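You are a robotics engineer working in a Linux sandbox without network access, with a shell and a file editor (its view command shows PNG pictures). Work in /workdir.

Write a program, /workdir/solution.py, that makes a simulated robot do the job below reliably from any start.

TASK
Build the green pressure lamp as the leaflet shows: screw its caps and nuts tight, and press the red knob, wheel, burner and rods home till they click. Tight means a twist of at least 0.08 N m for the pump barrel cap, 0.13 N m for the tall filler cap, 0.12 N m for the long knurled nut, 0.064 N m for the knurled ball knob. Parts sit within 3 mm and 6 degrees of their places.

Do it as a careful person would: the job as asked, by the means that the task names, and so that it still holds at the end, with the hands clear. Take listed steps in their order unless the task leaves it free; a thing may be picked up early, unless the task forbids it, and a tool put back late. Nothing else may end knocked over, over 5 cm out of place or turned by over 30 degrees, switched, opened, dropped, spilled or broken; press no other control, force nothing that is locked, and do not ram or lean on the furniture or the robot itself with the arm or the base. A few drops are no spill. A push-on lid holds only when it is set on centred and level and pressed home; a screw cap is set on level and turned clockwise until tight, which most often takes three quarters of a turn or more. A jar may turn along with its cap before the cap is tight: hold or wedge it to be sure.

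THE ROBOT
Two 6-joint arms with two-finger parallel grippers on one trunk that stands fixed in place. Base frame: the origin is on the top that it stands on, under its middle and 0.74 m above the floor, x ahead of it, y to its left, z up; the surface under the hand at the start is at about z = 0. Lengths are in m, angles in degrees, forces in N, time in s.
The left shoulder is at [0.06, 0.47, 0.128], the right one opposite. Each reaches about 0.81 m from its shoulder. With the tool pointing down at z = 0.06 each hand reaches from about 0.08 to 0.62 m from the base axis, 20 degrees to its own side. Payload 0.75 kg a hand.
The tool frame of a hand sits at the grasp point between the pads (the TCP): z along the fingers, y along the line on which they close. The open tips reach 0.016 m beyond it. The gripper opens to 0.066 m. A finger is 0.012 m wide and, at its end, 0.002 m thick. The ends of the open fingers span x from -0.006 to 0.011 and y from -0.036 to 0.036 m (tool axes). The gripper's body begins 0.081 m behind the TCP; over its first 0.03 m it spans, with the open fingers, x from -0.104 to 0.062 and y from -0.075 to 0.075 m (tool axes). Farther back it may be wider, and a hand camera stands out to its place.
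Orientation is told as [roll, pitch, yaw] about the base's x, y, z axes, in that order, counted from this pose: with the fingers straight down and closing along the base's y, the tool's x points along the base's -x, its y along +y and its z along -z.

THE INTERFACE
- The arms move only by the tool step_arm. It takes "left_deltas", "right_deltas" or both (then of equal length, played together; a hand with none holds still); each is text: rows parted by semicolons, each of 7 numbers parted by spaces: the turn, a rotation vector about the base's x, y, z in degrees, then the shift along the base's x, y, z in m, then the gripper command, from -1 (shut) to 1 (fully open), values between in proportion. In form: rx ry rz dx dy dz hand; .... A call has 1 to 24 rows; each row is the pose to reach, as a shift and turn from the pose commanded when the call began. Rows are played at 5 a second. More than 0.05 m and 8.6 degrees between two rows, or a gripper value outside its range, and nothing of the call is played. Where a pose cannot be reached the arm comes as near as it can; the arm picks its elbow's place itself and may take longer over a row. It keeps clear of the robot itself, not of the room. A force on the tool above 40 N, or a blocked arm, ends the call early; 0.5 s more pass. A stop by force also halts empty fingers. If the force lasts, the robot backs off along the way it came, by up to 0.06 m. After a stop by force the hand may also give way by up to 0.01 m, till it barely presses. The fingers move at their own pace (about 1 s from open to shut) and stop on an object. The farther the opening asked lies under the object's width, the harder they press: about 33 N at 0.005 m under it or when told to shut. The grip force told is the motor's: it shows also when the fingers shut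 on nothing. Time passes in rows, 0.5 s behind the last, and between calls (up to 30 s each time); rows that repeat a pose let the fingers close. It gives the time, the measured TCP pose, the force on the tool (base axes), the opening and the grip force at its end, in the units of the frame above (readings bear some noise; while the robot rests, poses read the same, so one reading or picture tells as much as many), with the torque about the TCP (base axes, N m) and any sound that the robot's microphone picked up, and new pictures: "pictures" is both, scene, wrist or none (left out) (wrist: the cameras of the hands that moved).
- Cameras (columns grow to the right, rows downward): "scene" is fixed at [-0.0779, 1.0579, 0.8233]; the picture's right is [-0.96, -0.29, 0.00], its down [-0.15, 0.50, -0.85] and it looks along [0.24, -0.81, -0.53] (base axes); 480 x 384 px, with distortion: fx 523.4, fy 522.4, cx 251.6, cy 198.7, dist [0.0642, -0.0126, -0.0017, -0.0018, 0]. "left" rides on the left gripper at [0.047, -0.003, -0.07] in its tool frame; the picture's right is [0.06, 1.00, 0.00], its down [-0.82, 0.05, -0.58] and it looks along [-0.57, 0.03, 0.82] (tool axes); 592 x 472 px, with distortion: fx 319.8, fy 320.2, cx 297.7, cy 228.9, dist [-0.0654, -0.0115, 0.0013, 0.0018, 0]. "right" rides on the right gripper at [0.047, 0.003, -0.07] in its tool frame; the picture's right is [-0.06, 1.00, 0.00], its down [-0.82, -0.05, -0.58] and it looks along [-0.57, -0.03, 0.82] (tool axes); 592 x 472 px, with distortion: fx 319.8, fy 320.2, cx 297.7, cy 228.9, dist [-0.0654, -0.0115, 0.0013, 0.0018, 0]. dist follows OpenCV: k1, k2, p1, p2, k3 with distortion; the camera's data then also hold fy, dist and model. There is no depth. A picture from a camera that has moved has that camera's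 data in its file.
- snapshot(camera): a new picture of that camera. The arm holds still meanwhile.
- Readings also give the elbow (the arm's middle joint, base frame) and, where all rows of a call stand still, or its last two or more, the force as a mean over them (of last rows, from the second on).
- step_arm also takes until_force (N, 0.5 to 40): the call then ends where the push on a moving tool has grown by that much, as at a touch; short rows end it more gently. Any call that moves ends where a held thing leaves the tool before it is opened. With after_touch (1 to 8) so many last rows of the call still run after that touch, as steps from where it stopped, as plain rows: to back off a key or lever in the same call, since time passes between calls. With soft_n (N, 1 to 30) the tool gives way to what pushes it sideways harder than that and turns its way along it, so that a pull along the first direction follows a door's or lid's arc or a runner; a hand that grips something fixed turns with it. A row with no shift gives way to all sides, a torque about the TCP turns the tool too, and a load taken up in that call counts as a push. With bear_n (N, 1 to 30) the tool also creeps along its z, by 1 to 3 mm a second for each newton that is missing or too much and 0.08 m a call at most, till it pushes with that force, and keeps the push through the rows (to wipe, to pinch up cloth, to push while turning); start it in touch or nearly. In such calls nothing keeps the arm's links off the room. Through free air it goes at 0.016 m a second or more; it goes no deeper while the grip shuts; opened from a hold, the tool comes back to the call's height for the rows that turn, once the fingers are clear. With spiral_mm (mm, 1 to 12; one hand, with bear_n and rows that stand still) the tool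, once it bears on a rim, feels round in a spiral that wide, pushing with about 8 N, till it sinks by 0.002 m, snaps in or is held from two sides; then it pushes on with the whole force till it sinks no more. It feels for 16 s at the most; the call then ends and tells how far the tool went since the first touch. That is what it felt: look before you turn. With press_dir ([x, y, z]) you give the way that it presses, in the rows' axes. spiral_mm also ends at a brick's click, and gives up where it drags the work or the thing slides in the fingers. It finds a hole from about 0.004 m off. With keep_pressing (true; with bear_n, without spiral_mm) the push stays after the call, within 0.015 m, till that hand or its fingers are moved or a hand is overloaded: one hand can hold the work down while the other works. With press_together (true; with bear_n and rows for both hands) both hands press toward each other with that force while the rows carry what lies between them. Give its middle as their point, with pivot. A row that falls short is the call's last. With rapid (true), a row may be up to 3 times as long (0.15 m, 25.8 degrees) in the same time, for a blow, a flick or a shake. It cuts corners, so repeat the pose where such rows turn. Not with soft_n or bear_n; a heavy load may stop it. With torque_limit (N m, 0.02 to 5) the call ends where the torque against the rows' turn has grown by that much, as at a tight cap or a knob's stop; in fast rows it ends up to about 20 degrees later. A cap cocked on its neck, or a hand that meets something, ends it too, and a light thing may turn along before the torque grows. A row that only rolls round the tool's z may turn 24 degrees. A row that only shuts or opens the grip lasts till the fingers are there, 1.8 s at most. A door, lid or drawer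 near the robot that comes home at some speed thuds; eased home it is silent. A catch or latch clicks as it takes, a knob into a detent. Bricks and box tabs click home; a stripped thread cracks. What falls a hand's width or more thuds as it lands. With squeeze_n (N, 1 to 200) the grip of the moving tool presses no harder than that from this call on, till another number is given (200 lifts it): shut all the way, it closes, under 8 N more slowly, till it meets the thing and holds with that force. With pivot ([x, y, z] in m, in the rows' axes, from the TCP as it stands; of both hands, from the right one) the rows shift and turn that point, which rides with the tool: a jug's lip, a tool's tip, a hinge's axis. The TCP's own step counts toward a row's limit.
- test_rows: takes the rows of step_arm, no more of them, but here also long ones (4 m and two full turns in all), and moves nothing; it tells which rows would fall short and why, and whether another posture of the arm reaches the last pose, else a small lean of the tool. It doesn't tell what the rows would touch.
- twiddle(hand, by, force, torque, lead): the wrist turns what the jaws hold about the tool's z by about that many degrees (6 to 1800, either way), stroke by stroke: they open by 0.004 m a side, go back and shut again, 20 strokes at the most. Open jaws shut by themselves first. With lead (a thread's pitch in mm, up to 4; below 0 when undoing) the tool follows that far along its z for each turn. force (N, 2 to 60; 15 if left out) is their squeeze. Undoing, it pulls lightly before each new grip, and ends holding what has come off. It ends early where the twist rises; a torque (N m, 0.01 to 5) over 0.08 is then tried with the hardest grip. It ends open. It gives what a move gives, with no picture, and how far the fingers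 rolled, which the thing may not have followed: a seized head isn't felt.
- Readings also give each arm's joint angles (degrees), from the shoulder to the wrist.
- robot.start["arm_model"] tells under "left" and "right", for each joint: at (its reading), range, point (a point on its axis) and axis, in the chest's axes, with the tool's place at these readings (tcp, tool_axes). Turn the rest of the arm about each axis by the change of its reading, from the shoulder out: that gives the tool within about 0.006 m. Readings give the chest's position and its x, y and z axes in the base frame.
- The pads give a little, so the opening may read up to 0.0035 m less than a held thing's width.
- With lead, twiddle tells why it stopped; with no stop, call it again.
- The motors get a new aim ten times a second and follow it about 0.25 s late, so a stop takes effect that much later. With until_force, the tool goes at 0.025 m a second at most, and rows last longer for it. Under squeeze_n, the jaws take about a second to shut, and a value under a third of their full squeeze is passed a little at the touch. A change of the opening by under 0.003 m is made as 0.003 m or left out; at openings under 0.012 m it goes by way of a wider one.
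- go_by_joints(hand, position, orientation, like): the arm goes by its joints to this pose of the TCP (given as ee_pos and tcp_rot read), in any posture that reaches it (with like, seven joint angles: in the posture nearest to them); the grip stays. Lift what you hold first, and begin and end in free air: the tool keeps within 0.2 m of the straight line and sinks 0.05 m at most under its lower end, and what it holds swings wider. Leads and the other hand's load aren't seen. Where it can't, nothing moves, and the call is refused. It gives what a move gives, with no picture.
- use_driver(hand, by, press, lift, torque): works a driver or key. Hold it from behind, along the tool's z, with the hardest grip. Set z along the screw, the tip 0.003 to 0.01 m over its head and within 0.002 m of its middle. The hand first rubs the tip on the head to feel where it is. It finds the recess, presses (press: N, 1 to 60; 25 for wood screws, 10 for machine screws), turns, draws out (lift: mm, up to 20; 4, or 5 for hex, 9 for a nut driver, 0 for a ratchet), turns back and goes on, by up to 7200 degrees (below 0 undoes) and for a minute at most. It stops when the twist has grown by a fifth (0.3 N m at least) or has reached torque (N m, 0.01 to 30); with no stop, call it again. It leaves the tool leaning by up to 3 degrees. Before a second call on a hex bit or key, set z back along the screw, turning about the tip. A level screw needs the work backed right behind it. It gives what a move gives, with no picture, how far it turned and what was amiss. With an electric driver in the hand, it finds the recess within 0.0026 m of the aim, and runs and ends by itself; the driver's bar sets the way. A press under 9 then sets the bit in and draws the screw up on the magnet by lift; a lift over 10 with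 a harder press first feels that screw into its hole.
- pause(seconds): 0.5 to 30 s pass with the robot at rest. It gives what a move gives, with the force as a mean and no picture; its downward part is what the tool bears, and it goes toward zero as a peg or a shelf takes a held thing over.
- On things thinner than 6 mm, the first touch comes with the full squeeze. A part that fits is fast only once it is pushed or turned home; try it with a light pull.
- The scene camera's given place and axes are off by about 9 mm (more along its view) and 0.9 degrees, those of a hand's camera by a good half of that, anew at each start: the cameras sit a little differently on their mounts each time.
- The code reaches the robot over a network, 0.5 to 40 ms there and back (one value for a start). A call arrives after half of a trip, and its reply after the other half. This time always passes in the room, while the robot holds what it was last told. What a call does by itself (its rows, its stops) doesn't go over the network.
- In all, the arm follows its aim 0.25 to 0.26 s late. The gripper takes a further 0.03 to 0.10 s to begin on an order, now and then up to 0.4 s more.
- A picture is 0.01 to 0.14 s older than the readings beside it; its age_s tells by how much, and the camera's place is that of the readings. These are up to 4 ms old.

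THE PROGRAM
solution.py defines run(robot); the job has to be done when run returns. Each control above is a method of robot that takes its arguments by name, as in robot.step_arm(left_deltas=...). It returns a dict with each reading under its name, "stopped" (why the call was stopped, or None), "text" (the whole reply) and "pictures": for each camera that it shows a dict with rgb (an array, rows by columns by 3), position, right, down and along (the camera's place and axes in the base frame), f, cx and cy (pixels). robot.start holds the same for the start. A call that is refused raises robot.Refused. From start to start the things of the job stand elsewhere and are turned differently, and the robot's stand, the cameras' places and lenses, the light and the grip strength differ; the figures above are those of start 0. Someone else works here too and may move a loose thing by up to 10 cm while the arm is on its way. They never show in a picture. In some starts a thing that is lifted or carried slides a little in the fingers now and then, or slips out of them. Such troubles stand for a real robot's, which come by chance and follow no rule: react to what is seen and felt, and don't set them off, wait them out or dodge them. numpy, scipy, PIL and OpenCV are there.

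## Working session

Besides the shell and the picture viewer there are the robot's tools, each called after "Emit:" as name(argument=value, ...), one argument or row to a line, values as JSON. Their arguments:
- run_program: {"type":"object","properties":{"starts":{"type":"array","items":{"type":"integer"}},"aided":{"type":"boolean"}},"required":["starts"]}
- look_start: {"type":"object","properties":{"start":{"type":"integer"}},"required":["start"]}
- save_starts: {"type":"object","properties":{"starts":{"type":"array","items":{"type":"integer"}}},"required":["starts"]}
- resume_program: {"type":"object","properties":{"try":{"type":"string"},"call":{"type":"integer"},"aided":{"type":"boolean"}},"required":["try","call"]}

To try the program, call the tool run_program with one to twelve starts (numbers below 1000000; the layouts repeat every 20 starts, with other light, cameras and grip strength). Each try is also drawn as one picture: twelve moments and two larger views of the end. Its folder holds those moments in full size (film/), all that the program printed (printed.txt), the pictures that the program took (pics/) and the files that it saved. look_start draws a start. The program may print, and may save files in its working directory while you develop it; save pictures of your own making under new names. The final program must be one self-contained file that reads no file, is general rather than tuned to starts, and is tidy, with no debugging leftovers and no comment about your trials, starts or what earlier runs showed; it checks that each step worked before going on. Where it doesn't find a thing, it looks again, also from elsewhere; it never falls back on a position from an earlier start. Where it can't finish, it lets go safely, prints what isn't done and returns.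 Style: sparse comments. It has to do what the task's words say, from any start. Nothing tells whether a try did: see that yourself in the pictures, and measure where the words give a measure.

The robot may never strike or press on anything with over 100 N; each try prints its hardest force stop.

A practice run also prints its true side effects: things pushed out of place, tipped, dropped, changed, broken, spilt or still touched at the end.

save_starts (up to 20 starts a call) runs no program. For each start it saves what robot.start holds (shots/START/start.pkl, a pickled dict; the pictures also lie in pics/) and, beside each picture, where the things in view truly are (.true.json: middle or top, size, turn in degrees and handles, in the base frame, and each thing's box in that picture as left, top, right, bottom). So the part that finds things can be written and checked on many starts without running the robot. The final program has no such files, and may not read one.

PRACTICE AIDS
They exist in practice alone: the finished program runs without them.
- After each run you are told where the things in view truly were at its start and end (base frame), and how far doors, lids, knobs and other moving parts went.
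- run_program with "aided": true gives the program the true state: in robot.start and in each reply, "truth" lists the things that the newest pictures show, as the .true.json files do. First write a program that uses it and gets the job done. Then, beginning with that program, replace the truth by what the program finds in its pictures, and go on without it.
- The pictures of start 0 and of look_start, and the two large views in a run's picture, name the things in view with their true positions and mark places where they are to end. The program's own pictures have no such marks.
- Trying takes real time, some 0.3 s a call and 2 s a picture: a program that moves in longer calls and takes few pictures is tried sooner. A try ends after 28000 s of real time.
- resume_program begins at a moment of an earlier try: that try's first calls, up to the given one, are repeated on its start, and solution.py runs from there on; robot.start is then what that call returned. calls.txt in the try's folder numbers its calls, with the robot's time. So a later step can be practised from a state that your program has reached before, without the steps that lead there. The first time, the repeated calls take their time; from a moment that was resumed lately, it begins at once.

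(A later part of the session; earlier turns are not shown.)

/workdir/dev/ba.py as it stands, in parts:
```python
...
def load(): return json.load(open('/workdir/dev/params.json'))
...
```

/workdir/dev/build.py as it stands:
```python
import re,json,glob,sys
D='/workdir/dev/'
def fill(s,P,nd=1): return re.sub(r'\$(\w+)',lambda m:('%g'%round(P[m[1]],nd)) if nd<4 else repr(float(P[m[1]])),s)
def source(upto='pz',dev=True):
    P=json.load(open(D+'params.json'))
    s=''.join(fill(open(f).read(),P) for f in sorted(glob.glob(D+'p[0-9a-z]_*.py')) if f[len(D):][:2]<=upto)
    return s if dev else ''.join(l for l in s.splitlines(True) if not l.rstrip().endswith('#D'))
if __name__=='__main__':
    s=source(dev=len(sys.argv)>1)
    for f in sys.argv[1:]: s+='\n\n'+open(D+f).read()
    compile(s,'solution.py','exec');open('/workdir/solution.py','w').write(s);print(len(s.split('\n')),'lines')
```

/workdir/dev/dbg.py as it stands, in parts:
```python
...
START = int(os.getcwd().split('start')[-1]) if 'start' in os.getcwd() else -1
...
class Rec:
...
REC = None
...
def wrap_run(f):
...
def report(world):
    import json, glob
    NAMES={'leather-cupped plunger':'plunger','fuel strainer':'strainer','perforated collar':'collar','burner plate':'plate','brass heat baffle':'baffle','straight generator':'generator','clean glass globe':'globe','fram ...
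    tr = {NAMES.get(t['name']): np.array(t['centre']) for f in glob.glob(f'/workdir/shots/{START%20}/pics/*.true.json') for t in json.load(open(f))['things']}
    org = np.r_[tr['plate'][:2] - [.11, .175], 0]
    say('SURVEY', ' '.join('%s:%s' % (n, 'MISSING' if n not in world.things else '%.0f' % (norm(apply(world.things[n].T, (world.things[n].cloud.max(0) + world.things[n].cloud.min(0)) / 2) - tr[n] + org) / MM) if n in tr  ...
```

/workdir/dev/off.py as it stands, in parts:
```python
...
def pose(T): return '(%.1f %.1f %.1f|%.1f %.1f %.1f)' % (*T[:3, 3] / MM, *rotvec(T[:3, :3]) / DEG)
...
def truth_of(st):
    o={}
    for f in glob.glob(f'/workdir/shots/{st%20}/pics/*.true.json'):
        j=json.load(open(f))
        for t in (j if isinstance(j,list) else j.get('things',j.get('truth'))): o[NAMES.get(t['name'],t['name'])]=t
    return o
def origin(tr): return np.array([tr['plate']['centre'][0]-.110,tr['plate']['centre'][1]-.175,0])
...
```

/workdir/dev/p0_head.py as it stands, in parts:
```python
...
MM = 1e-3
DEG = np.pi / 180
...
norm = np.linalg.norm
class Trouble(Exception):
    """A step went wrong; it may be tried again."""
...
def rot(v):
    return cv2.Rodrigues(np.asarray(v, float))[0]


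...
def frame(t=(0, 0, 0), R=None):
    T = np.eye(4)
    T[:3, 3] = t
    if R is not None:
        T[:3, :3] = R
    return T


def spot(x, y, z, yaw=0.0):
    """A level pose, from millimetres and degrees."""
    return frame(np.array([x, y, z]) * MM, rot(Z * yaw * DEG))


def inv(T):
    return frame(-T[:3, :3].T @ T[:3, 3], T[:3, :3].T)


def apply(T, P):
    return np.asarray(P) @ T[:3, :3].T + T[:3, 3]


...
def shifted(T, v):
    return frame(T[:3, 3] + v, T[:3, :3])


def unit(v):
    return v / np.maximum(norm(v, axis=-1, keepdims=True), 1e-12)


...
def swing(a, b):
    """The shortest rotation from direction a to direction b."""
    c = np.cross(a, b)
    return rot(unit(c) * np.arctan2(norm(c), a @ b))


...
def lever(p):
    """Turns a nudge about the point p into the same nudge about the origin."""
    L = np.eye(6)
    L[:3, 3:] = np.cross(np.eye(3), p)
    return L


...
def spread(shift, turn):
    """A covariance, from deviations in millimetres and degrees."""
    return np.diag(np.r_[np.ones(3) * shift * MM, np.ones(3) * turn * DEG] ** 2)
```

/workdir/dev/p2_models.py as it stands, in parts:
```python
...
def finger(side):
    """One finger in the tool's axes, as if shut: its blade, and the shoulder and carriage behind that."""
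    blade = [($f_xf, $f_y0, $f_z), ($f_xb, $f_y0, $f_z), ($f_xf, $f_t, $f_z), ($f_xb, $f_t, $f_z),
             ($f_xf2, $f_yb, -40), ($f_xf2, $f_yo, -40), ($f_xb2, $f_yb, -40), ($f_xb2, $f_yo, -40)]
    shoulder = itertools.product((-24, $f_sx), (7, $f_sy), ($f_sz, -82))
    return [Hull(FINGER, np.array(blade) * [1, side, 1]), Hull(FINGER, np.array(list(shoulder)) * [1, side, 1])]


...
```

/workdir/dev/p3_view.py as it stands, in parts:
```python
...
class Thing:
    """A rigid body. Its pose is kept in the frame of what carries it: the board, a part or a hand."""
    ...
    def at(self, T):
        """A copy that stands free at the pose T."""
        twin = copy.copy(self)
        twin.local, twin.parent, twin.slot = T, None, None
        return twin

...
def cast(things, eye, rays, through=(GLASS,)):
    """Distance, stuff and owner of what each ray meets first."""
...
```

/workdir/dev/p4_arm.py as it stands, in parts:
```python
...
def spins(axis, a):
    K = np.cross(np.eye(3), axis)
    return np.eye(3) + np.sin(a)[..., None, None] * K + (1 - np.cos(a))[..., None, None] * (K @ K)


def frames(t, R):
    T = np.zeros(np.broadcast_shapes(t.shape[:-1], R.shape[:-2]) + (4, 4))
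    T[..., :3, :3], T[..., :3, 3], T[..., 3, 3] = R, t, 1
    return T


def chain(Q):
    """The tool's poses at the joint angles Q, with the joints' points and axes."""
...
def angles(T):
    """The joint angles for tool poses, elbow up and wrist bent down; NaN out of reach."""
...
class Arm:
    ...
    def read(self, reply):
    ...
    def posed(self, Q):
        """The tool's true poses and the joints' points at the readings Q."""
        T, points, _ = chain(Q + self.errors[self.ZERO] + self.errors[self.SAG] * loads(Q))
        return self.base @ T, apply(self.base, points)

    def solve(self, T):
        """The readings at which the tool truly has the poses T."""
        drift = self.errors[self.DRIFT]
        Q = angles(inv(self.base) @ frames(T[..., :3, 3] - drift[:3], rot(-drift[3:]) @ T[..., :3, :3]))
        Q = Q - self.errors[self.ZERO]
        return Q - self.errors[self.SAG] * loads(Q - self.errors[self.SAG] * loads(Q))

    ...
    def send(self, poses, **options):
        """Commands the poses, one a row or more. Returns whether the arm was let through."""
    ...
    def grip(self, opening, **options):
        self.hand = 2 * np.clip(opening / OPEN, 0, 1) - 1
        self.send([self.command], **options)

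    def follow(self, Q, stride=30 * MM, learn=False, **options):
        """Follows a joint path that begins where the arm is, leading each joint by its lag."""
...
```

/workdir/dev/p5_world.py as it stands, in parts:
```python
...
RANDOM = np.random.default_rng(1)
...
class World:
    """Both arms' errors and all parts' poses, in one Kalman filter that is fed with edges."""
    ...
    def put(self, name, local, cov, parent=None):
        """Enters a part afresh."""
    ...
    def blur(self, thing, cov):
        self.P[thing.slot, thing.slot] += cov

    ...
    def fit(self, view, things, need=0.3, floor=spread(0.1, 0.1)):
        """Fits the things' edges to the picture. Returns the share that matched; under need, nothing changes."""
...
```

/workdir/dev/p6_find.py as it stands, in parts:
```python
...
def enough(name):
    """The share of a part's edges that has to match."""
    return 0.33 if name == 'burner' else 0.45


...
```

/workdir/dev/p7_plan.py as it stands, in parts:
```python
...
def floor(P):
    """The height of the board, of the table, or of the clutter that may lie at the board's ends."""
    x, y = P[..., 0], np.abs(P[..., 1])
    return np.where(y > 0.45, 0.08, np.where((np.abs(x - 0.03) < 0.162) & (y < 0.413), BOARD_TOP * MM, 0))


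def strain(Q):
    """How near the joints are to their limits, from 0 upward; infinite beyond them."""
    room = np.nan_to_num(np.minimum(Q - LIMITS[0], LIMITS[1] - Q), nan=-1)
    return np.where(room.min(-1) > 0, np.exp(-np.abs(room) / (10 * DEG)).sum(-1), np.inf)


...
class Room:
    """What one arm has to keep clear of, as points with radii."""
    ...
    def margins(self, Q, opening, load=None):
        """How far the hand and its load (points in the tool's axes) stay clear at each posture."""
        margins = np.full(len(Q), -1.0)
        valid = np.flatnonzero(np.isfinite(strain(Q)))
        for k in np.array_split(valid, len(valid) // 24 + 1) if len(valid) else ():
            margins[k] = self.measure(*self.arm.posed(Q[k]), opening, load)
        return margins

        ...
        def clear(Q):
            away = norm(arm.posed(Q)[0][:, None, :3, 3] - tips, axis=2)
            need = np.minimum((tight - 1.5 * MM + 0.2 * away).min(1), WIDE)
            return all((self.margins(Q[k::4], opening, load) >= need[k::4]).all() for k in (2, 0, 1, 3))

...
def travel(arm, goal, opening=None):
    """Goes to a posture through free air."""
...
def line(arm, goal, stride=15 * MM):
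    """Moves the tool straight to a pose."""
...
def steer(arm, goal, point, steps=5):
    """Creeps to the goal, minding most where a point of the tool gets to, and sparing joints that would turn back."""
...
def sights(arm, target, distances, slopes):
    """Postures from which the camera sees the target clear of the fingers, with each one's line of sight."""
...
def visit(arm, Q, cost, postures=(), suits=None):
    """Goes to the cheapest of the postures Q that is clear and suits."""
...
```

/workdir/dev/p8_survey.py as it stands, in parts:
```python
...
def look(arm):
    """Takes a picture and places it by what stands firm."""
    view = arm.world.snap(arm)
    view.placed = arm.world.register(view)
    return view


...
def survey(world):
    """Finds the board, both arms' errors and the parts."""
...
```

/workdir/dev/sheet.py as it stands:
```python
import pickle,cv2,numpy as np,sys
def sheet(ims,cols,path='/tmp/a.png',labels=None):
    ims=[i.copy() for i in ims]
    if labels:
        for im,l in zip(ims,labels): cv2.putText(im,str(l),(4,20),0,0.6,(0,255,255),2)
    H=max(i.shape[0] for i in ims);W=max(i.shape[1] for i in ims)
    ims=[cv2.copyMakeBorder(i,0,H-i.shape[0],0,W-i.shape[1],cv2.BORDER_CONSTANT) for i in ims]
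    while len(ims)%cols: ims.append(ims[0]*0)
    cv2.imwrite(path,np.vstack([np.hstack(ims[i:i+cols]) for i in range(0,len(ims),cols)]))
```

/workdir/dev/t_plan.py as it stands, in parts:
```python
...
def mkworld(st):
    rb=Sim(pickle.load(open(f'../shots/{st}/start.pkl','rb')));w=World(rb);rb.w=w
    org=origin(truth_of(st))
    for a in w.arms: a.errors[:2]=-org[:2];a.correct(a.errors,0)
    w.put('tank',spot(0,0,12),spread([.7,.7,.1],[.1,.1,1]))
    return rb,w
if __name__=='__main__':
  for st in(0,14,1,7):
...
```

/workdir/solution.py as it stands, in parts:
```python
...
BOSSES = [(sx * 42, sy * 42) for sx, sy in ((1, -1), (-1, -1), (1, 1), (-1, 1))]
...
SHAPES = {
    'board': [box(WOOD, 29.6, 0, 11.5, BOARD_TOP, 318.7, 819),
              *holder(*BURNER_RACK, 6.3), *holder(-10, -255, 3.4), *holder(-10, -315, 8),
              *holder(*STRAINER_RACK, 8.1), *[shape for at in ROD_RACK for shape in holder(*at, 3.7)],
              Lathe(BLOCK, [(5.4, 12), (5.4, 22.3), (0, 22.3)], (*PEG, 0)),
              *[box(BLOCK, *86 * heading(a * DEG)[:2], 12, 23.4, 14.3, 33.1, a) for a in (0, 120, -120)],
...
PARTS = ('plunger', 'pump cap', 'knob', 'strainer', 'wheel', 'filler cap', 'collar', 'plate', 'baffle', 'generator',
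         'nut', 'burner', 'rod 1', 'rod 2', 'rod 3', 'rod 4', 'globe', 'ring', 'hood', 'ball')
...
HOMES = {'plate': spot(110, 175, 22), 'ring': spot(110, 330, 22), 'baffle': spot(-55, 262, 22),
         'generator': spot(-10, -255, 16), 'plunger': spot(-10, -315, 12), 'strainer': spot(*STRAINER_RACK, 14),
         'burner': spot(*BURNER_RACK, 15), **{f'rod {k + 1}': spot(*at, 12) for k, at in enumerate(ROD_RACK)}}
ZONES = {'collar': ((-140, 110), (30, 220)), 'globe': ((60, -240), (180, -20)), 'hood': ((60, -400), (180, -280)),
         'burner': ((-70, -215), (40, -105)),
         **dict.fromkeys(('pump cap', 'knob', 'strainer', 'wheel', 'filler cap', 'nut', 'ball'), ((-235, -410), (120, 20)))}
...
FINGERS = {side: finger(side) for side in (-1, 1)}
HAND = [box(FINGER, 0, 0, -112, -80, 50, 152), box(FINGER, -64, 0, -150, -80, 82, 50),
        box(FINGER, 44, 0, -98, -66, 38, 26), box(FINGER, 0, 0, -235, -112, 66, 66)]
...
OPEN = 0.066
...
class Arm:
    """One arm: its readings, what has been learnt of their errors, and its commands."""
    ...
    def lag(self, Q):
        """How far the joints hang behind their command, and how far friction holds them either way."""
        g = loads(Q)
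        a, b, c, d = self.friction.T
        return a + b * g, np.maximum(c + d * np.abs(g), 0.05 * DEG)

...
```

```bash
cd /workdir/dev; cat > p9_grasp.py <<'E'


# ---------------------------------------------------------------- the leaflet (millimetres and degrees)

class Step:
    """How a part is gripped and where it goes.

    The fingers close on width, radius away from the part's axis, and reach down to the height low. The seat is
    given from the tank's foot. On its way there the part passes gates: at each, a height on its own axis (the
    mouth) meets a point of another thing. The part looks the same after a turn by period (0: after any turn).
    """

    def __init__(self, name, how, seat, gates, width, low, radius=0.0, period=0, twist=0.0, side='right'):
        self.name, self.how, self.seat, self.side = name, how, spot(*seat), side
        self.gates = [(mouth * MM, guide, np.array(point) * MM) for mouth, guide, point in gates]
        self.width, self.low, self.radius = width * MM, low * MM, radius * MM
        self.period, self.twist = period, twist


def rod_step(k, at):
    return Step(f'rod {k + 1}', 'press', (*at, 108), [(0, 'plate', (*at, 12.8))], 5.9, 50, side='left')


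STEPS = [
    Step('plunger', 'set', (0, -58, 33), [(0, 'tank', (0, -58, 76))], 5.9, 47),
    Step('pump cap', 'screw', (0, -58, 64), [(0, 'plunger', (0, 0, 64.6)), (11, 'plunger', (0, 0, 64.6)),
                                             (0, 'tank', (0, -58, 76))], 27, 3.5, twist=0.08),
    Step('knob', 'press', (0, -58, 90), [(0, 'plunger', (0, 0, 64.6))], 19.6, 3.5),
    Step('strainer', 'set', (0, 58, 66.7), [(0, 'tank', (0, 58, 79.7))], 20.9, 14.5),
    Step('wheel', 'press', (-58, 0, 76), [(0, 'tank', (-58, 0, 84))], 28.3, 3.5),
    Step('filler cap', 'screw', (0, 58, 68), [(0, 'strainer', (0, 0, 20.1)), (0, 'tank', (0, 58, 79.7))], 29, 8,
         twist=0.13),
    Step('collar', 'set', (0, 0, 61), [(0, 'tank', (0, 0, 126)), (0, 'tank', (0, 0, 92))], 1.9, 32, 39.1, side='left'),
    Step('plate', 'set', (0, 0, 107), [(0, 'tank', (0, 0, 126))], 14.8, 3.8, 58.1, 360, side='left'),
    Step('baffle', 'set', (0, 0, 109.5), [(0, 'tank', (0, 0, 126))], 25.7, 3.8, period=360, side='left'),
    Step('generator', 'set', (-27, 0, 114.4), [(0, 'tank', (-27, 0, 126))], 5.7, 52),
    Step('nut', 'screw', (-27, 0, 114), [(0, 'generator', (0, 0, 82)), (26, 'generator', (0, 0, 82)),
                                         (0, 'tank', (-27, 0, 127))], 20.6, 15, twist=0.12),
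    Step('burner', 'press', (0, 0, 112.4), [(0, 'tank', (0, 0, 123.1))], 5.9, 101, period=360),
    *[rod_step(k, at) for k, at in enumerate(BOSSES)],
    Step('globe', 'set', (0, 0, 109.5), [(0, 'burner', (0, 0, 156.7)), (0, 'plate', (0, 0, 105)),
                                         (0, 'plate', (0, 0, 8.5))], 2.6, 84, 47.8),
    Step('ring', 'drop', (0, 0, 194.5), [(0, 'burner', (0, 0, 156.7)), (0, 'globe', (0, 0, 99))], 2.1, 4, 51.8, 90,
         side='left'),
    Step('hood', 'set', (0, 0, 200), [(0, 'burner', (0, 0, 156.7)), (46, 'burner', (0, 0, 156.7))], 58, 37),
    Step('ball', 'screw', (0, 0, 254), [(0, 'burner', (0, 0, 156.7))], 25, 5, twist=0.064),
]


# ---------------------------------------------------------------- choosing grasps

LEANS, TURNS = np.arange(-170, 181, 10) * DEG, np.arange(24) * 15 * DEG
PAD, DEPTH, TIP = np.array([2.5, 0, 9.8]) * MM, 5.5 * MM, 5.1 * MM
PLAY = 4 * MM


def grasps(step):
    """The tool's poses in the part's frame, by lean, wall and turn."""
    lean, wall, turn = np.meshgrid(LEANS, (-1, 1) if step.radius else (0,), TURNS, indexing='ij')
    R = spins(Z, turn) @ spins(Y, np.pi - lean)
    height = step.low + np.maximum(DEPTH * np.cos(lean) + TIP * np.abs(np.sin(lean)), 3 * MM)
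    return frames(height[..., None] * Z + wall[..., None] * step.radius * R[..., 1] - R @ PAD, R)


def rate(room, T, lifts, opening):
    """The cost of each tool pose, reached from above; infinite where it cannot be had. Also gives the postures."""
    shape, T = T.shape[:-2], T.reshape(-1, 4, 4)
    Q = np.array([room.arm.solve(frames(T[:, :3, 3] + lift * Z, T[:, :3, :3])) for lift in lifts])
    cost = strain(Q).max(0) + (np.arccos(-T[:, 2, 2].clip(-1, 1)) / (45 * DEG)) ** 2 + 3 * T[:, 2, 1] ** 2
    cost[(T[:, 2, 2] > -0.15) | (np.abs(T[:, 2, 1]) > 0.6) | ~(np.ptp(Q, axis=0).max(1) < 70 * DEG)] = np.inf
    tightest = np.full(len(T), 1.0)
    for postures in Q:
        k = np.flatnonzero(np.isfinite(cost) & (tightest > 1.2 * MM))
        tightest[k] = np.minimum(tightest[k], room.margins(postures[k], opening))
    cost += np.where(tightest > 1.2 * MM, 4 * np.exp(-np.abs(tightest) / (3 * MM)), np.inf)
    return cost.reshape(shape), Q[0].reshape(*shape, 6)


def sweeps(cost, Q):
    """For each grasp of a cap: the cost of the best clockwise stroke that begins with it, and its angle."""
    worst, best, angle = cost, np.full(cost.shape, np.inf), np.zeros(cost.shape)
    for n in range(1, 13):
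        smooth = np.abs(np.roll(Q, n, -2) - np.roll(Q, n - 1, -2)).max(-1) < 40 * DEG
        worst = np.maximum(worst, np.where(smooth, np.roll(cost, n, -1), np.inf))
        better = worst + 8 / n < best
        best, angle = np.where(better, worst + 8 / n, best), np.where(better, n * 15 * DEG, angle)
    return best, angle


def headroom(step, part):
    """How far the hand has to rise to be clear of the part."""
    return max(0.035, apply(part.T, part.cloud)[:, 2].max() - apply(part.T, Z * step.low)[2] + 0.018)


def pick_costs(arm, step, part):
    if not step.period and abs(part.T[2, 2]) < 0.7:
        part.local = part.local @ spot(0, 0, 0, np.arctan2(part.T[2, 1], part.T[2, 0]) / DEG)
    room = Room(arm, [arm.other], [part, arm.world.board])
    cost = rate(room, part.T @ grasps(step), headroom(step, part) * np.array([0, 0.4, 1]), step.width + 2.5 * PLAY)[0]
    if step.name == 'plate':
        cost[..., np.arange(24) % 6 != 3] = np.inf
    return cost


class Plan:
    """A grasp that serves both to take a part and to put it at one of the targets."""

    def __init__(self, arm, step, part, picks, targets, lift, period, screw=False):
        self.arm, self.lift, self.angle = arm, lift, 0.0
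        G, ghost = grasps(step), part.at(targets[0])
        room = Room(arm, [arm.other, part], [ghost] * (len(targets) == 1))
        T = np.array(targets)[:, None, None, None] @ G
        T[:, ~np.isfinite(picks).any(-1)] = np.nan
        places, Q = rate(room, T, np.linspace(0, lift, 2 + int(lift / 0.04)), step.width + 2 * PLAY)
        if screw:
            places, angles_ = sweeps(places, Q)
        link = np.where((np.subtract.outer(np.arange(24), np.arange(24)) * 15) % (period or 15), np.inf, 0)
        total = picks[..., None] + places[..., None, :] + link
        k, lean, wall, first, second = np.unravel_index(total.argmin(), total.shape)
        self.cost, self.grasp = total.min(), G[lean, wall, first]
        self.target = T[k, lean, wall, second] @ inv(self.grasp)
        if screw:
            self.angle = angles_[k, lean, wall, second]
        say('  plan', step.name, arm.side, 'cost %.1f = %.1f + %.1f' % (self.cost, picks[lean, wall, first], places[k, lean, wall, second]), 'lean %.0f turn %.0f>%.0f wall %d stroke %.0f' % (LEANS[lean] / DEG, first * 15, second * 15, wall, self.angle / DEG), Q[k, lean, wall, second] / DEG)  #D

    def postures(self):
        """Postures that the arm takes at the target, the hovering one first."""
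        poses = [shifted(self.target, h * Z) for h in np.linspace(self.lift, 0, 2 + int(self.lift / 0.04))]
        poses += [self.target @ frame(R=rot(-Z * a)) for a in np.arange(self.angle, 0, -30 * DEG)]
        return list(self.arm.solve(np.array(poses) @ self.grasp))


def watch(arm, part, T, postures):
    """Brings the idle arm to where it sees the part at T from the side, clear of the other arm's postures."""
    worker = arm.other
    hand = worker.solve(T @ inv(part.local)) if part is worker.held else postures[1]
    hand = worker.posed(hand)[0]
    marks = apply(T, part.outline[RANDOM.integers(len(part.outline), size=40)])
    target = marks.mean(0)
    scene = [t for t in arm.world.things.values() if t is not part] + [Thing('hand', HAND, hand)]
    scene += [finger.at(hand @ frame(k * Y * 0.008)) for finger, k in zip(worker.fingers, (-1, 1))]
    Q, lines, far, roll = sights(arm, target, np.array([0.15, 0.19, 0.24]) + part.sizes.max() / 2, (12, 24, 36, 50))
    now = target - arm.camera()[:3, 3]
    Q, lines, far, roll = np.r_[Q, [arm.q]], np.r_[lines, [unit(now)]], np.r_[far, norm(now) - 0.05], np.r_[roll, 0]
    cost = 1.2 * np.abs(lines @ unit(target - apply(hand, worker.mount[:3, 3]))) + 5 * far - lines[:, 2] + 0.15 * np.abs(roll)

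    def suits(i):
        tool = arm.posed(Q[i])[0]
        camera = tool @ arm.mount
        c, own = apply(inv(camera), marks), [finger.at(tool @ finger.local) for finger in arm.fingers]
        depth = cast(scene + own, camera[:3, 3], unit(marks - camera[:3, 3]))[0]
        return ((depth > norm(c, axis=1)) & (np.abs(c[:, :2]) < c[:, 2:] * (0.7, 0.55)).all(1)).mean() > 0.45

    try:
        visit(arm, Q, cost, postures, suits)
    except Trouble:
        visit(arm, Q, cost, postures)
E
cat > pa_hands.py <<'E'


# ---------------------------------------------------------------- handling

def slippage(arm, shift, turn):
    """How a held part may have slid and swung between the pads."""
    L = lever(PAD - arm.held.local[:3, 3])
    return L @ spread(shift * np.array([1, 0.15, 1]), turn * np.array([0.3, 1, 0.3])) @ L.T


def track(view, part, *doubts):
    """Fits one part to a picture, with growing allowance for its having moved."""
    world, need = view.arm.world, enough(part.name)
    for cov in doubts:
        before = world.P.copy()
        world.blur(part, cov)
        if world.fit(view, [part], need) > need:
            return True
        world.P = before
    return False


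def observe(arm, part, *doubts):
    """Looks at a part with both cameras; returns how many of them found it."""
    found = 0
    for eye in (arm.other, arm):
        view = look(eye)
        if eye is not arm and part is arm.held:
            arm.world.fit(view, arm.fingers, 0.5, spread(0.2, 0.2))
        found += track(view, part, *[0.01 * doubts[0]] * found, *doubts)
    say('   observe', part.name, found, pose(part.T), 'local', pose(part.local))  #D
    return found


def take(arm, step, part, grasp):
    """Grips the part and lifts it."""
    world, rise = arm.world, headroom(step, part)
    travel(arm, arm.solve(shifted(part.T @ grasp, rise * Z)), min(step.width + 2.5 * PLAY, OPEN))
    if not track(look(arm), part, spread([1, 1, 0.2], 1), spread([4, 4, 0.5], 3)):
        raise Trouble(f'the {part.name} is not where it was')
    line(arm, shifted(part.T @ grasp, 14 * MM * Z))
    track(look(arm), part, spread(0.2, 0.2))
    steer(arm, shifted(part.T @ grasp, 8 * MM * Z), PAD, 2)
    steer(arm, part.T @ grasp, PAD, 3)
    arm.grip(0, squeeze_n=200)
    say('   gripped', pose(inv(part.T @ grasp) @ arm.T), 'opening %.1f' % (arm.opening / MM), arm.force)  #D
    if not -4 * MM < arm.opening - step.width < 2.5 * MM:
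        raise Trouble(f'the {part.name} is not between the fingers')
    local = inv(arm.T) @ part.T
    arm.held, part.firm = part, False
    part.local = shifted(local, -Y * apply(local, apply(grasp, PAD))[1])
    world.put(part.name, part.local, slippage(arm, 1, 2) + spread(0.2, 0.7), arm)
    line(arm, shifted(arm.T, rise * Z))


def relax(arm):
    """Takes the push out of the joints."""
    arm.send([chain(arm.q + arm.lag(arm.q)[0])[0]])
    arm.slack = np.zeros(6)


def release(arm, step, host=None):
    part = arm.held
    relax(arm)
    T = part.T
    arm.grip(step.width + 2 * PLAY)
    arm.held, part.firm = None, False
    arm.world.put(part.name, T if host is None else inv(host.T) @ T, spread(1, 2), host)


def sink(arm, depth):
    """Lowers the tool until it has gone that deep or meets something; returns how far it fell short."""
    bottom, owed = arm.T[2, 3] - depth, 0.0
    while arm.T[2, 3] > bottom + 0.5 * MM and owed < 4 * MM:
        before = arm.T
        stride = min(before[2, 3] - bottom + 0.5 * MM, 3 * MM if owed > 1.2 * MM or before[2, 3] - bottom < 0.02 else 8 * MM)
        line(arm, shifted(before, -stride * Z), 4 * MM)
        owed = max(0.0, 0.85 * owed + stride - (before[2, 3] - arm.T[2, 3]))
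        say('     sink %.1f owed %.1f' % (stride / MM, owed / MM), pose(arm.held.T), arm.force, (angles(arm.command) - arm.q) / DEG)  #D
    return arm.T[2, 3] - bottom


def seat_of(world, step):
    """The step's seat, turned as near as may be like the part."""
    seat, part = world.things['tank'].T @ step.seat, world.things[step.name]
    R = seat[:3, :3].T @ swing(part.T[:3, 2], seat[:3, 2]) @ part.T[:3, :3]
    yaw = np.arctan2(R[1, 0], R[0, 0]) / DEG
    return seat @ spot(0, 0, 0, step.period * round(yaw / step.period) if step.period else yaw)


def bring(arm, step):
    """Takes the held part through its gates and down onto its seat."""
    world, part = arm.world, arm.held

    def over(height):
        R = seat_of(world, step)[:3, :3]
        return frame(apply(world.things[guide].T, point) + (height - mouth) * Z, R) @ inv(part.local)

    for k, (mouth, guide, point) in enumerate(step.gates):
        for height in (9 * MM, 4 * MM):
            if arm.T[2, 3] - over(height)[2, 3] > 6 * MM:
                line(arm, over(height + 3 * MM), 8 * MM)
            if arm.T[2, 3] - over(height)[2, 3] > -1 * MM:
                steer(arm, over(height), apply(part.local, mouth * Z), 2)
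                if not observe(arm, part, slippage(arm, 0.5, 1), slippage(arm, 3, 6)):
                    raise Trouble(f'the {part.name} is not to be seen in the hand')
        steer(arm, over(1.5 * MM), apply(part.local, mouth * Z), 4)
        say('   gate', k, pose(part.T), 'off', (arm.T[:3, 3] - over(0)[:3, 3]) / MM)  #D
        if k + 1 < len(step.gates) and sink(arm, 4.5 * MM) > 1 * MM:
            raise Trouble(f'the {part.name} does not go on')
    sink(arm, part.T[2, 3] - seat_of(world, step)[2, 3] + 3 * MM)
    observe(arm, part, slippage(arm, 0.5, 1), slippage(arm, 3, 6))


def press(arm, step):
    world = arm.world
    world.sounds.clear()
    for _ in range(14):
        arm.send([shifted(arm.command, -2.5 * MM * Z)])
        say('     press', pose(arm.held.T), arm.force, arm.moment, (angles(arm.command) - arm.q) / DEG, world.sounds)  #D
        if 'click' in world.sounds or norm(arm.force) > 30:
            break
    observe(arm, arm.held, slippage(arm, 0.5, 1), slippage(arm, 3, 6))


def circle(arm, axis, angle, drop=0.0):
    """Turns the tool about the upright line through the point axis."""
    turns = np.linspace(0, 1, 2 + int(abs(angle) / (3 * DEG)))
    T = np.array([frame(axis - s * drop * Z, rot(Z * s * angle)) @ shifted(arm.T, -axis) for s in turns])
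    Q = arm.solve(T)
    if not np.isfinite(Q).all() or not arm.follow(Q - Q[0] + arm.q):
        raise Trouble(f'the {arm.side} arm cannot turn that far')


def screw(arm, step, angle):
    world, part = arm.world, arm.held
    grasp, tank = inv(part.local), world.things['tank']
    start = seat_of(world, step)
    for stroke in range(5):
        arm.grip(0, squeeze_n=10)
        for _ in range(int(angle / (45 * DEG) + 0.99)):
            circle(arm, seat_of(world, step)[:3, 3], -angle / int(angle / (45 * DEG) + 0.99), 0.3 * MM)
            say('     turn', pose(part.T), arm.force, 'Mz %.2f Mtool %.2f' % (arm.moment[2], arm.moment @ arm.reading[:3, 2]), (angles(arm.command) - arm.q) / DEG, 'op %.1f' % (arm.opening / MM), world.sounds)  #D
        release(arm, step, tank)
        track(look(arm.other), part, spread(0.5, 1))
        say('   stroke', stroke, pose(part.T))  #D
        circle(arm, seat_of(world, step)[:3, 3], angle)
        steer(arm, frame(np.r_[start[:2, 3], part.T[2, 3]], start[:3, :3]) @ grasp, PAD, 3)
        arm.held = part
        world.put(part.name, inv(arm.T) @ part.T, spread(1, 2), arm)


def build_in(world, step):
    arm, part, tank = getattr(world, step.side), world.things[step.name], world.things['tank']
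    seat = tank.T @ step.seat
    mouth, guide, point = step.gates[0]
    lift = apply(world.things[guide].T, point)[2] - mouth - seat[2, 3] + 18 * MM
    plan = Plan(arm, step, part, pick_costs(arm, step, part), [seat], lift, step.period, step.how == 'screw')
    if not np.isfinite(plan.cost):
        raise Trouble(f'no grasp serves for the {part.name}')
    pick = [arm.solve(shifted(part.T @ plan.grasp, h * Z)) for h in (0, headroom(step, part))]
    watch(arm.other, part, shifted(plan.target, min(lift - 18 * MM, 0.04) * Z), plan.postures() + pick)
    take(arm, step, part, plan.grasp)
    travel(arm, arm.solve(shifted(plan.target, lift * Z) @ inv(part.local)))
    if not observe(arm, part, slippage(arm, 1, 2), slippage(arm, 4, 8)):
        raise Trouble(f'the {part.name} is not to be seen in the hand')
    bring(arm, step)
    if step.how == 'press':
        press(arm, step)
    if step.how == 'screw':
        screw(arm, step, plan.angle)
    release(arm, step, tank)
    line(arm, shifted(arm.T, min(headroom(step, part), lift) * Z))
    observe(arm, part, spread(0.5, 1), spread(3, 3))
    part.firm = True
E
cat > t_grasp.py <<'E'
from t_plan import *
import sys
say=lambda *a:print(*a)
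import off; off.say=say
def full(st):
    rb,w=mkworld(st);tr=truth_of(st);o=origin(tr)
    for n,T in HOMES.items(): w.put(n,T,spread(1,1))
    for n in ZONES:
        if n in('burner',): continue
        c=np.array(tr[n]['centre'])-o if n in tr else np.array([-.15,-.06,0])
        if n=='nut': c=np.array([-.1,-.2,0])
        w.put(n,frame(np.r_[c[:2],floor(c)]),spread(1,1))
    return rb,w
if __name__=='__main__':
  for st in map(int,sys.argv[1:]):
    rb,w=full(st);tank=w.things['tank'];print('START',st)
    for step in STEPS:
        t0=time.time()
        arm,part=getattr(w,step.side),w.things[step.name];seat=tank.T@step.seat
        mouth,guide,point=step.gates[0]
        lift=apply(w.things[guide].T,point)[2]-mouth-seat[2,3]+18*MM
        p=Plan(arm,step,part,pick_costs(arm,step,part),[seat],lift,step.period,step.how=='screw')
        w.put(step.name,step.seat,spread(1,1),tank)
        #print('      %.1fs'%(time.time()-t0))
E
time OMP_NUM_THREADS=1 python t_grasp.py 0 1 7 2>&1 | grep -v Warn
```

```text
START 0
  plan plunger right cost 1.5 = 0.2 + 1.2 lean -10 turn 0>0 wall 0 stroke 0 [52.9  26.31 76.44  8.02 83.38 51.55]
  plan pump cap right cost 2.7 = 0.7 + 2.0 lean 10 turn 0>150 wall 0 stroke 120 [  52.57   23.18   83.82   10.29   74.55 -100.31]
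  plan knob right cost 0.8 = 0.4 + 0.4 lean -10 turn 15>315 wall 0 stroke 0 [51.95 20.08 83.73 10.27 75.21 94.41]
  plan strainer right cost 2.3 = 0.3 + 2.0 lean -10 turn 0>300 wall 0 stroke 0 [ 59.88  39.65  53.31   8.74  82.11 119.05]
  plan wheel right cost 1.2 = 0.5 + 0.6 lean -10 turn 15>0 wall 0 stroke 0 [62.31 30.07 70.31  8.89 84.37 61.07]
  plan filler cap right cost 3.1 = 0.4 + 2.7 lean 0 turn 75>165 wall 0 stroke 180 [  63.59   45.91   42.36    0.     91.74 -101.41]
  plan collar left cost 1.4 = 0.6 + 0.8 lean 20 turn 225>300 wall 1 stroke 0 [-59.34  28.1   72.45  -0.26  59.46   0.75]
  plan plate left cost 1.3 = 0.5 + 0.8 lean -10 turn 45>45 wall 1 stroke 0 [ -61.28   28.02   67.69   -9.7    81.59 -105.09]
  plan baffle left cost 2.9 = 0.9 + 2.0 lean 10 turn 330>330 wall 0 stroke 0 [-65.45  37.89  50.15   5.81  83.81 -35.67]
  plan generator right cost 0.9 = 0.3 + 0.6 lean 10 turn 135>105 wall 0 stroke 0 [ 60.35  22.25  66.14   7.04  84.5  -44.89]
  plan nut right cost 2.5 = 0.5 + 2.1 lean 10 turn 105>135 wall 0 stroke 135 [ 59.3   25.85  67.57   9.74  84.17 -76.49]
  plan burner right cost 1.1 = 0.4 + 0.7 lean -20 turn 285>285 wall 0 stroke 0 [ 53.85  20.08  62.44  15.51  84.82 129.17]
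  plan rod 1 left cost 3.5 = 1.2 + 2.2 lean -40 turn 15>75 wall 0 stroke 0 [ -51.4    36.06   53.77  -34.     67.73 -119.56]
  plan rod 2 left cost 3.6 = 0.5 + 3.1 lean 20 turn 240>330 wall 0 stroke 0 [-73.74  38.2   42.63  13.74  84.59 -43.29]
  plan rod 3 left cost 1.4 = 0.5 + 0.9 lean -20 turn 15>75 wall 0 stroke 0 [ -51.16   28.73   59.26  -16.27   80.29 -125.06]
  plan rod 4 left cost 1.4 = 0.5 + 0.9 lean 10 turn 210>255 wall 0 stroke 0 [-62.99  24.22  64.63  -6.71  83.72  42.31]
  plan globe right cost 2.6 = 0.7 + 1.9 lean 30 turn 105>30 wall 0 stroke 0 [ 61.95   6.76  87.7  -17.67  60.64  37.26]
  plan ring left cost inf = inf + inf lean -170 turn 0>0 wall 0 stroke 0 [nan nan nan nan nan nan]
  plan hood right cost 1.6 = 0.6 + 0.9 lean 30 turn 90>75 wall 0 stroke 0 [ 56.76   9.59  75.6    9.84  66.39 -19.91]
  plan ball right cost 8.3 = 2.4 + 5.8 lean -20 turn 315>285 wall 0 stroke 30 [ 53.85  22.75  49.31  15.5   94.89 131.96]
START 1
  plan plunger right cost 1.4 = 0.2 + 1.2 lean 0 turn 0>315 wall 0 stroke 0 [51.56 27.52 73.91 -0.   78.57 96.56]
  plan pump cap right cost 2.4 = 0.5 + 1.9 lean 10 turn 150>150 wall 0 stroke 120 [  47.94   29.45   73.51    9.95   79.3  -104.11]
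  plan knob right cost 0.8 = 0.4 + 0.4 lean -10 turn 300>300 wall 0 stroke 0 [ 47.48  24.47  76.8    9.83  75.9  105.31]
  plan strainer right cost 2.5 = 0.5 + 2.1 lean -20 turn 45>270 wall 0 stroke 0 [ 54.72  35.4   62.61  12.49  65.95 141.22]
  plan wheel right cost 1.1 = 0.4 + 0.6 lean -10 turn 15>0 wall 0 stroke 0 [57.45 35.81 60.45  8.42 89.17 56.93]
  plan filler cap right cost 4.0 = 0.4 + 3.6 lean 10 turn 90>105 wall 0 stroke 60 [ 56.43  46.49  41.65   7.51  85.25 -48.76]
  plan collar left cost 1.3 = 0.5 + 0.8 lean 20 turn 240>315 wall 1 stroke 0 [-56.65  32.04  65.81   4.46  62.6  -13.02]
  plan plate left cost 1.4 = 0.5 + 0.9 lean -10 turn 45>45 wall 1 stroke 0 [ -56.42   34.23   57.2    -9.82   86.62 -101.01]
  plan baffle left cost 3.2 = 1.1 + 2.1 lean 20 turn 330>330 wall 0 stroke 0 [-62.72  35.77  55.5   11.21  72.04 -34.62]
  plan generator right cost 0.8 = 0.2 + 0.6 lean 10 turn 135>75 wall 0 stroke 0 [ 57.02  26.27  59.73   3.09  84.48 -18.02]
  plan nut right cost 2.8 = 0.5 + 2.3 lean 20 turn 105>120 wall 0 stroke 120 [ 51.    27.12  67.12  18.99  78.95 -71.55]
  plan burner right cost 1.2 = 0.5 + 0.7 lean 20 turn 60>60 wall 0 stroke 0 [55.07 21.87 59.34  1.72 78.87 -4.96]
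  plan rod 1 left cost 4.1 = 2.0 + 2.1 lean 50 turn 210>255 wall 0 stroke 0 [-45.39  42.22  47.04 -45.57  67.71  68.77]
  plan rod 2 left cost 3.1 = 0.7 + 2.3 lean 30 turn 240>330 wall 0 stroke 0 [-70.98  34.68  51.64  20.26  71.27 -43.72]
  plan rod 3 left cost 1.4 = 0.5 + 0.9 lean 20 turn 240>300 wall 0 stroke 0 [-52.32  30.46  56.04  -2.73  73.68   7.99]
  plan rod 4 left cost 1.3 = 0.4 + 0.9 lean -10 turn 15>75 wall 0 stroke 0 [ -57.48   29.49   56.21   -7.36   87.52 -132.6 ]
  plan globe right cost 2.9 = 1.2 + 1.7 lean 40 turn 75>30 wall 0 stroke 0 [ 57.84   6.99  91.32 -23.95  47.69  38.67]
  plan ring left cost inf = inf + inf lean -170 turn 0>0 wall 0 stroke 0 [nan nan nan nan nan nan]
  plan hood right cost 1.7 = 0.6 + 1.1 lean 30 turn 90>60 wall 0 stroke 0 [54.69 14.42 68.81  2.88 66.9  -5.73]
  plan ball right cost inf = inf + inf lean -170 turn 0>0 wall 0 stroke 0 [nan nan nan nan nan nan]
START 7
  plan plunger right cost 1.4 = 0.3 + 1.2 lean -10 turn 0>0 wall 0 stroke 0 [48.97 18.88 88.24  7.65 79.57 47.15]
  plan pump cap right cost 2.6 = 0.6 + 1.9 lean 10 turn 90>150 wall 0 stroke 120 [  48.43   16.18   94.69   10.34   71.44 -105.06]
  plan knob right cost 0.9 = 0.5 + 0.3 lean -10 turn 15>315 wall 0 stroke 0 [47.66 13.01 94.27 10.48 72.53 89.52]
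  plan strainer right cost 2.8 = 1.0 + 1.8 lean -20 turn 195>300 wall 0 stroke 0 [ 53.22  26.78  77.26  19.68  68.97 107.22]
  plan wheel right cost 1.1 = 0.6 + 0.5 lean -10 turn 0>0 wall 0 stroke 0 [59.38 21.35 84.51  8.74 79.4  57.37]
  plan filler cap right cost 2.1 = 0.6 + 1.6 lean 0 turn 270>165 wall 0 stroke 180 [  61.11   33.55   64.5     0.     81.95 -103.89]
  plan collar left cost 2.0 = 0.8 + 1.3 lean 20 turn 225>315 wall 1 stroke 0 [-64.22  36.58  57.95   7.04  66.66 -20.94]
  plan plate left cost 1.7 = 0.6 + 1.1 lean -20 turn 45>45 wall 1 stroke 0 [ -60.22   36.46   55.08  -19.4    83.39 -103.83]
  plan baffle left cost 4.2 = 1.3 + 2.9 lean -20 turn 150>150 wall 0 stroke 0 [-70.08  42.4   43.99  12.99  78.34 138.99]
  plan generator right cost 0.7 = 0.2 + 0.5 lean -10 turn 330>300 wall 0 stroke 0 [ 55.77  14.21  78.38   9.06  83.11 115.02]
  plan nut right cost 2.0 = 0.5 + 1.6 lean 10 turn 105>165 wall 0 stroke 180 [  56.14   20.54   75.94    9.47   86.82 -109.66]
  plan burner right cost 0.8 = 0.3 + 0.5 lean 10 turn 75>75 wall 0 stroke 0 [ 55.97  14.58  68.68   3.25  87.28 -18.92]
  plan rod 1 left cost 4.0 = 1.8 + 2.2 lean -50 turn 15>75 wall 0 stroke 0 [ -52.51   43.2    45.98  -43.1    62.79 -116.89]
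  plan rod 2 left cost inf = inf + inf lean -170 turn 0>0 wall 0 stroke 0 [nan nan nan nan nan nan]
  plan rod 3 left cost 1.8 = 0.5 + 1.2 lean 20 turn 210>300 wall 0 stroke 0 [-60.12  34.35  49.42   0.04  76.24  -0.13]
  plan rod 4 left cost 1.6 = 0.6 + 1.1 lean 20 turn 210>255 wall 0 stroke 0 [-62.87  28.58  59.18 -13.59  77.49  43.36]
  plan globe right cost 2.0 = 0.7 + 1.3 lean 30 turn 75>30 wall 0 stroke 0 [ 58.1   -1.42  97.88 -16.2   57.6   33.67]
  plan ring left cost inf = inf + inf lean -170 turn 0>0 wall 0 stroke 0 [nan nan nan nan nan nan]
  plan hood right cost 1.1 = 0.4 + 0.7 lean 20 turn 105>75 wall 0 stroke 0 [ 54.31   7.86  75.11   7.09  78.31 -20.99]
  plan ball right cost 3.6 = 0.8 + 2.7 lean 10 turn 165>105 wall 0 stroke 90 [ 54.08  19.43  52.51   7.91 101.61 -48.89]
real	0m23.796s
user	0m21.830s
sys	0m1.891s
```

```bash
cd /workdir/dev; python - <<'E'
def sub(f,a,b,n=1):
    s=open(f).read();assert a in s,(f,a);open(f,'w').write(s.replace(a,b))
sub('p9_grasp.py',"            places, angles_ = sweeps(places, Q)\n","            places, angles_ = sweeps(places + (np.abs(LEANS) > 0)[:, None, None], Q)\n")
s=open('dbg.py').read()
s+='''
import io, glob
class _P(pickle.Pickler):
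    def persistent_id(s, o):
        if isinstance(o, Rec): return 'robot'
        if isinstance(o, type) and globals().get(o.__name__) is o and o.__module__ == Rec.__module__: return o.__name__
class _U(pickle.Unpickler):
    def persistent_load(s, k): return REC if k == 'robot' else globals()[k]
def checkpoint(world, tag):
    data = dict(P=world.P, members=[m.side if isinstance(m, Arm) else m.name for m in world.members],
                arms={a.side: {k: v for k, v in vars(a).items() if k not in ('world', 'other', 'fingers', 'held')} for a in world.arms},
                things={n: (t.local, None if t.parent is None else t.parent.name, t.slot, t.firm) for n, t in world.kit.items()}, known=list(world.things))
    pickle.dump(data, open('ck_%.1f.pkl' % REC.clock, 'wb')); say('CHECKPOINT', tag)
def restore(robot):
    f = sorted(glob.glob('/workdir/runs/*_start%d/ck_%.1f.pkl' % (START, robot.start['clock'])))[-1]
    d = pickle.load(open(f, 'rb')); world = World.__new__(World)
    world.robot, world.P, world.sounds = robot, d['P'], []
    world.board = Thing('board', SHAPES['board'])
    world.kit = {name: Thing(name, SHAPES[name.rstrip(' 1234')]) for name in ('tank', *PARTS)}
    for n, (local, parent, slot, firm) in d['things'].items():
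        t = world.kit[n]; t.local, t.parent, t.slot, t.firm = local, world.kit.get(parent), slot, firm
    world.things = {n: world.kit.get(n, world.board) for n in d['known']}
    world.arms = [Arm.__new__(Arm), Arm.__new__(Arm)]; world.left, world.right = world.arms
    for a, side, o in zip(world.arms, ('left', 'right'), world.arms[::-1]):
        vars(a).update(d['arms'][side]); a.world, a.other, a.held = world, o, None
        a.fingers = [Thing('finger', FINGERS[k], frame(k * Y * a.opening / 2), parent=a) for k in (-1, 1)]
    world.members = [getattr(world, n) if n in ('left', 'right') else world.kit[n] for n in d['members']]
    say('RESTORED', f); return world
def begin(robot):
    if robot.start['clock'] > 1: return restore(robot)
    world = World(robot); survey(world); report(world); checkpoint(world, 'survey'); return world
STEP = {s.name: s for s in STEPS}
'''
open('dbg.py','w').write(s)
E
cat > exp4.py <<'E'
def run(robot):
    world = begin(robot)
    names = {20: ['plunger', 'pump cap', 'knob'], 21: ['strainer', 'wheel', 'filler cap'], 28: ['collar', 'plate', 'baffle', 'generator']}[START]
    for n in names:
        say('STEP', n); build_in(world, STEP[n]); checkpoint(world, n)
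run = wrap_run(run)
E
python build.py dbg.py exp4.py
```

```text
1691 lines
```

Emit:
run_program(
  starts=[20,21,28],
)

```text
start 20: the program ran to its end; ended at 247 s after 230 calls; force stops 0; side effects: none; picture: runs/010_start20/film.png
truly, at the start (base frame, m): leather-cupped plunger middle [0.3, -0.345, 0.045], turned -90.0 degrees; fuel strainer middle [0.265, -0.359, 0.023], turned 176.0 degrees; perforated collar middle [0.229, 0.117, 0.035], turned 16.0 degrees; burner plate middle [0.42, 0.145, 0.029], turned -90.0 degrees; brass heat baffle middle [0.255, 0.232, 0.027], turned -90.0 degrees; straight generator middle [0.3, -0.285, 0.057], turned -90.0 degrees; clean glass globe middle [0.43, -0.2, 0.062], turned -90.0 degrees; frame top ring middle [0.42, 0.3, 0.027], turned -90.0 degrees; green enamel hood middle [0.471, -0.37, 0.039], turned 122.0 degrees; pump barrel cap middle [0.263, -0.3, 0.019], turned 107.0 degrees; red pump knob middle [0.356, -0.407, 0.02], turned 177.0 degrees; tall filler cap middle [0.207, -0.263, 0.023], turned -112.0 degrees; black valve handwheel middle [0.225, -0.415, 0.019], turned -90.0 degrees; long knurled nut middle [0.154, -0.115, 0.011], turned -84.0 degrees; twin-mantle burner middle [0.324, -0.168, 0.032], turned -130.0 degrees; frame rod middle [0.215, 0.31, 0.059], turned -90.0 degrees
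truly, at the end (base frame, m): leather-cupped plunger middle [0.31, -0.089, 0.073], turned -108.0 degrees; fuel strainer middle [0.265, -0.359, 0.023], turned 176.0 degrees; perforated collar middle [0.229, 0.117, 0.035], turned 16.0 degrees; burner plate middle [0.42, 0.145, 0.029], turned -90.0 degrees; brass heat baffle middle [0.255, 0.232, 0.027], turned -90.0 degrees; straight generator middle [0.3, -0.285, 0.057], turned -90.0 degrees; clean glass globe middle [0.43, -0.2, 0.062], turned -90.0 degrees; frame top ring middle [0.42, 0.3, 0.027], turned -90.0 degrees; green enamel hood middle [0.471, -0.37, 0.039], turned 122.0 degrees; pump barrel cap middle [0.31, -0.089, 0.09], turned 147.0 degrees; red pump knob middle [0.288, -0.077, 0.086], turned -144.0 degrees; tall filler cap middle [0.207, -0.263, 0.023], turned -112.0 degrees; black valve handwheel middle [0.225, -0.415, 0.019], turned -90.0 degrees; long knurled nut middle [0.154, -0.115, 0.011], turned -84.0 degrees; twin-mantle burner middle [0.324, -0.168, 0.032], turned -130.0 degrees; frame rod middle [0.215, 0.31, 0.059], turned -90.0 degrees

start 21: the program ran to its end; ended at 224 s after 217 calls; force stops 0; side effects: none; picture: runs/010_start21/film.png
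truly, at the start (base frame, m): leather-cupped plunger middle [0.35, -0.345, 0.045], turned -90.0 degrees; fuel strainer middle [0.35, -0.405, 0.025], turned -90.0 degrees; perforated collar middle [0.305, 0.125, 0.035], turned -90.0 degrees; burner plate middle [0.47, 0.145, 0.029], turned -90.0 degrees; brass heat baffle middle [0.305, 0.232, 0.027], turned -90.0 degrees; straight generator middle [0.35, -0.285, 0.057], turned -90.0 degrees; clean glass globe middle [0.473, -0.206, 0.062], turned -166.0 degrees; frame top ring middle [0.47, 0.3, 0.027], turned -90.0 degrees; green enamel hood middle [0.471, -0.414, 0.039], turned 93.0 degrees; pump barrel cap middle [0.275, -0.313, 0.019], turned -90.0 degrees; red pump knob middle [0.421, -0.319, 0.02], turned 91.0 degrees; tall filler cap middle [0.275, -0.262, 0.023], turned -90.0 degrees; black valve handwheel middle [0.275, -0.415, 0.019], turned -90.0 degrees; long knurled nut middle [0.179, -0.156, 0.01], turned 109.0 degrees; twin-mantle burner middle [0.342, -0.2, 0.094], turned -90.0 degrees; frame rod middle [0.265, 0.31, 0.059], turned -90.0 degrees
truly, at the end (base frame, m): leather-cupped plunger middle [0.35, -0.345, 0.045], turned -90.0 degrees; perforated collar middle [0.305, 0.125, 0.035], turned -90.0 degrees; burner plate middle [0.47, 0.145, 0.029], turned -90.0 degrees; brass heat baffle middle [0.305, 0.232, 0.027], turned -90.0 degrees; straight generator middle [0.35, -0.285, 0.057], turned -90.0 degrees; clean glass globe middle [0.473, -0.206, 0.062], turned -166.0 degrees; frame top ring middle [0.47, 0.3, 0.027], turned -90.0 degrees; green enamel hood middle [0.471, -0.414, 0.039], turned 93.0 degrees; pump barrel cap middle [0.275, -0.313, 0.019], turned -90.0 degrees; red pump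 knob middle [0.421, -0.319, 0.02], turned 91.0 degrees; tall filler cap middle [0.36, 0.03, 0.095], turned 1.0 degrees; black valve handwheel middle [0.301, -0.028, 0.095], turned -83.0 degrees; long knurled nut middle [0.179, -0.156, 0.01], turned 109.0 degrees; twin-mantle burner middle [0.342, -0.2, 0.094], turned -90.0 degrees; frame rod middle [0.265, 0.31, 0.059], turned -90.0 degrees; frame rod middle [0.298, 0.355, 0.059], turned -90.0 degrees

start 28: the program ran to its end; ended at 106 s after 95 calls; force stops 0; side effects: none; picture: runs/010_start28/film.png
truly, at the start (base frame, m): leather-cupped plunger middle [0.3, -0.345, 0.045], turned -90.0 degrees; fuel strainer middle [0.275, -0.421, 0.023], turned 33.0 degrees; perforated collar middle [0.255, 0.125, 0.035], turned -90.0 degrees; burner plate middle [0.42, 0.145, 0.029], turned -90.0 degrees; brass heat baffle middle [0.255, 0.232, 0.027], turned -90.0 degrees; straight generator middle [0.3, -0.285, 0.057], turned -90.0 degrees; clean glass globe middle [0.412, -0.188, 0.062], turned 102.0 degrees; frame top ring middle [0.42, 0.3, 0.027], turned -90.0 degrees; green enamel hood middle [0.445, -0.379, 0.039], turned -155.0 degrees; pump barrel cap middle [0.264, -0.362, 0.019], turned 2.0 degrees; red pump knob middle [0.244, -0.313, 0.02], turned 135.0 degrees; tall filler cap middle [0.225, -0.262, 0.023], turned -90.0 degrees; black valve handwheel middle [0.225, -0.415, 0.019], turned -90.0 degrees; long knurled nut middle [0.196, -0.208, 0.022], turned -170.0 degrees; twin-mantle burner middle [0.292, -0.2, 0.094], turned -90.0 degrees; frame rod middle [0.215, 0.31, 0.059], turned -90.0 degrees
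truly, at the end (base frame, m): fuel strainer middle [0.275, -0.421, 0.023], turned 33.0 degrees; perforated collar middle [0.311, -0.031, 0.099], turned 13.0 degrees; burner plate middle [0.42, 0.146, 0.029], turned -91.0 degrees; brass heat baffle middle [0.255, 0.232, 0.027], turned -90.0 degrees; clean glass globe middle [0.412, -0.188, 0.062], turned 102.0 degrees; frame top ring middle [0.42, 0.3, 0.027], turned -90.0 degrees; green enamel hood middle [0.445, -0.379, 0.039], turned -155.0 degrees; pump barrel cap middle [0.264, -0.362, 0.019], turned 2.0 degrees; red pump knob middle [0.244, -0.313, 0.02], turned 135.0 degrees; tall filler cap middle [0.225, -0.262, 0.023], turned -90.0 degrees; black valve handwheel middle [0.225, -0.415, 0.019], turned -90.0 degrees; long knurled nut middle [0.196, -0.208, 0.022], turned -170.0 degrees; twin-mantle burner middle [0.292, -0.2, 0.094], turned -90.0 degrees; frame rod middle [0.215, 0.31, 0.059], turned -90.0 degrees; frame rod middle [0.248, 0.355, 0.059], turned -90.0 degrees; frame rod middle [0.281, 0.31, 0.059], turned -90.0 degrees
```

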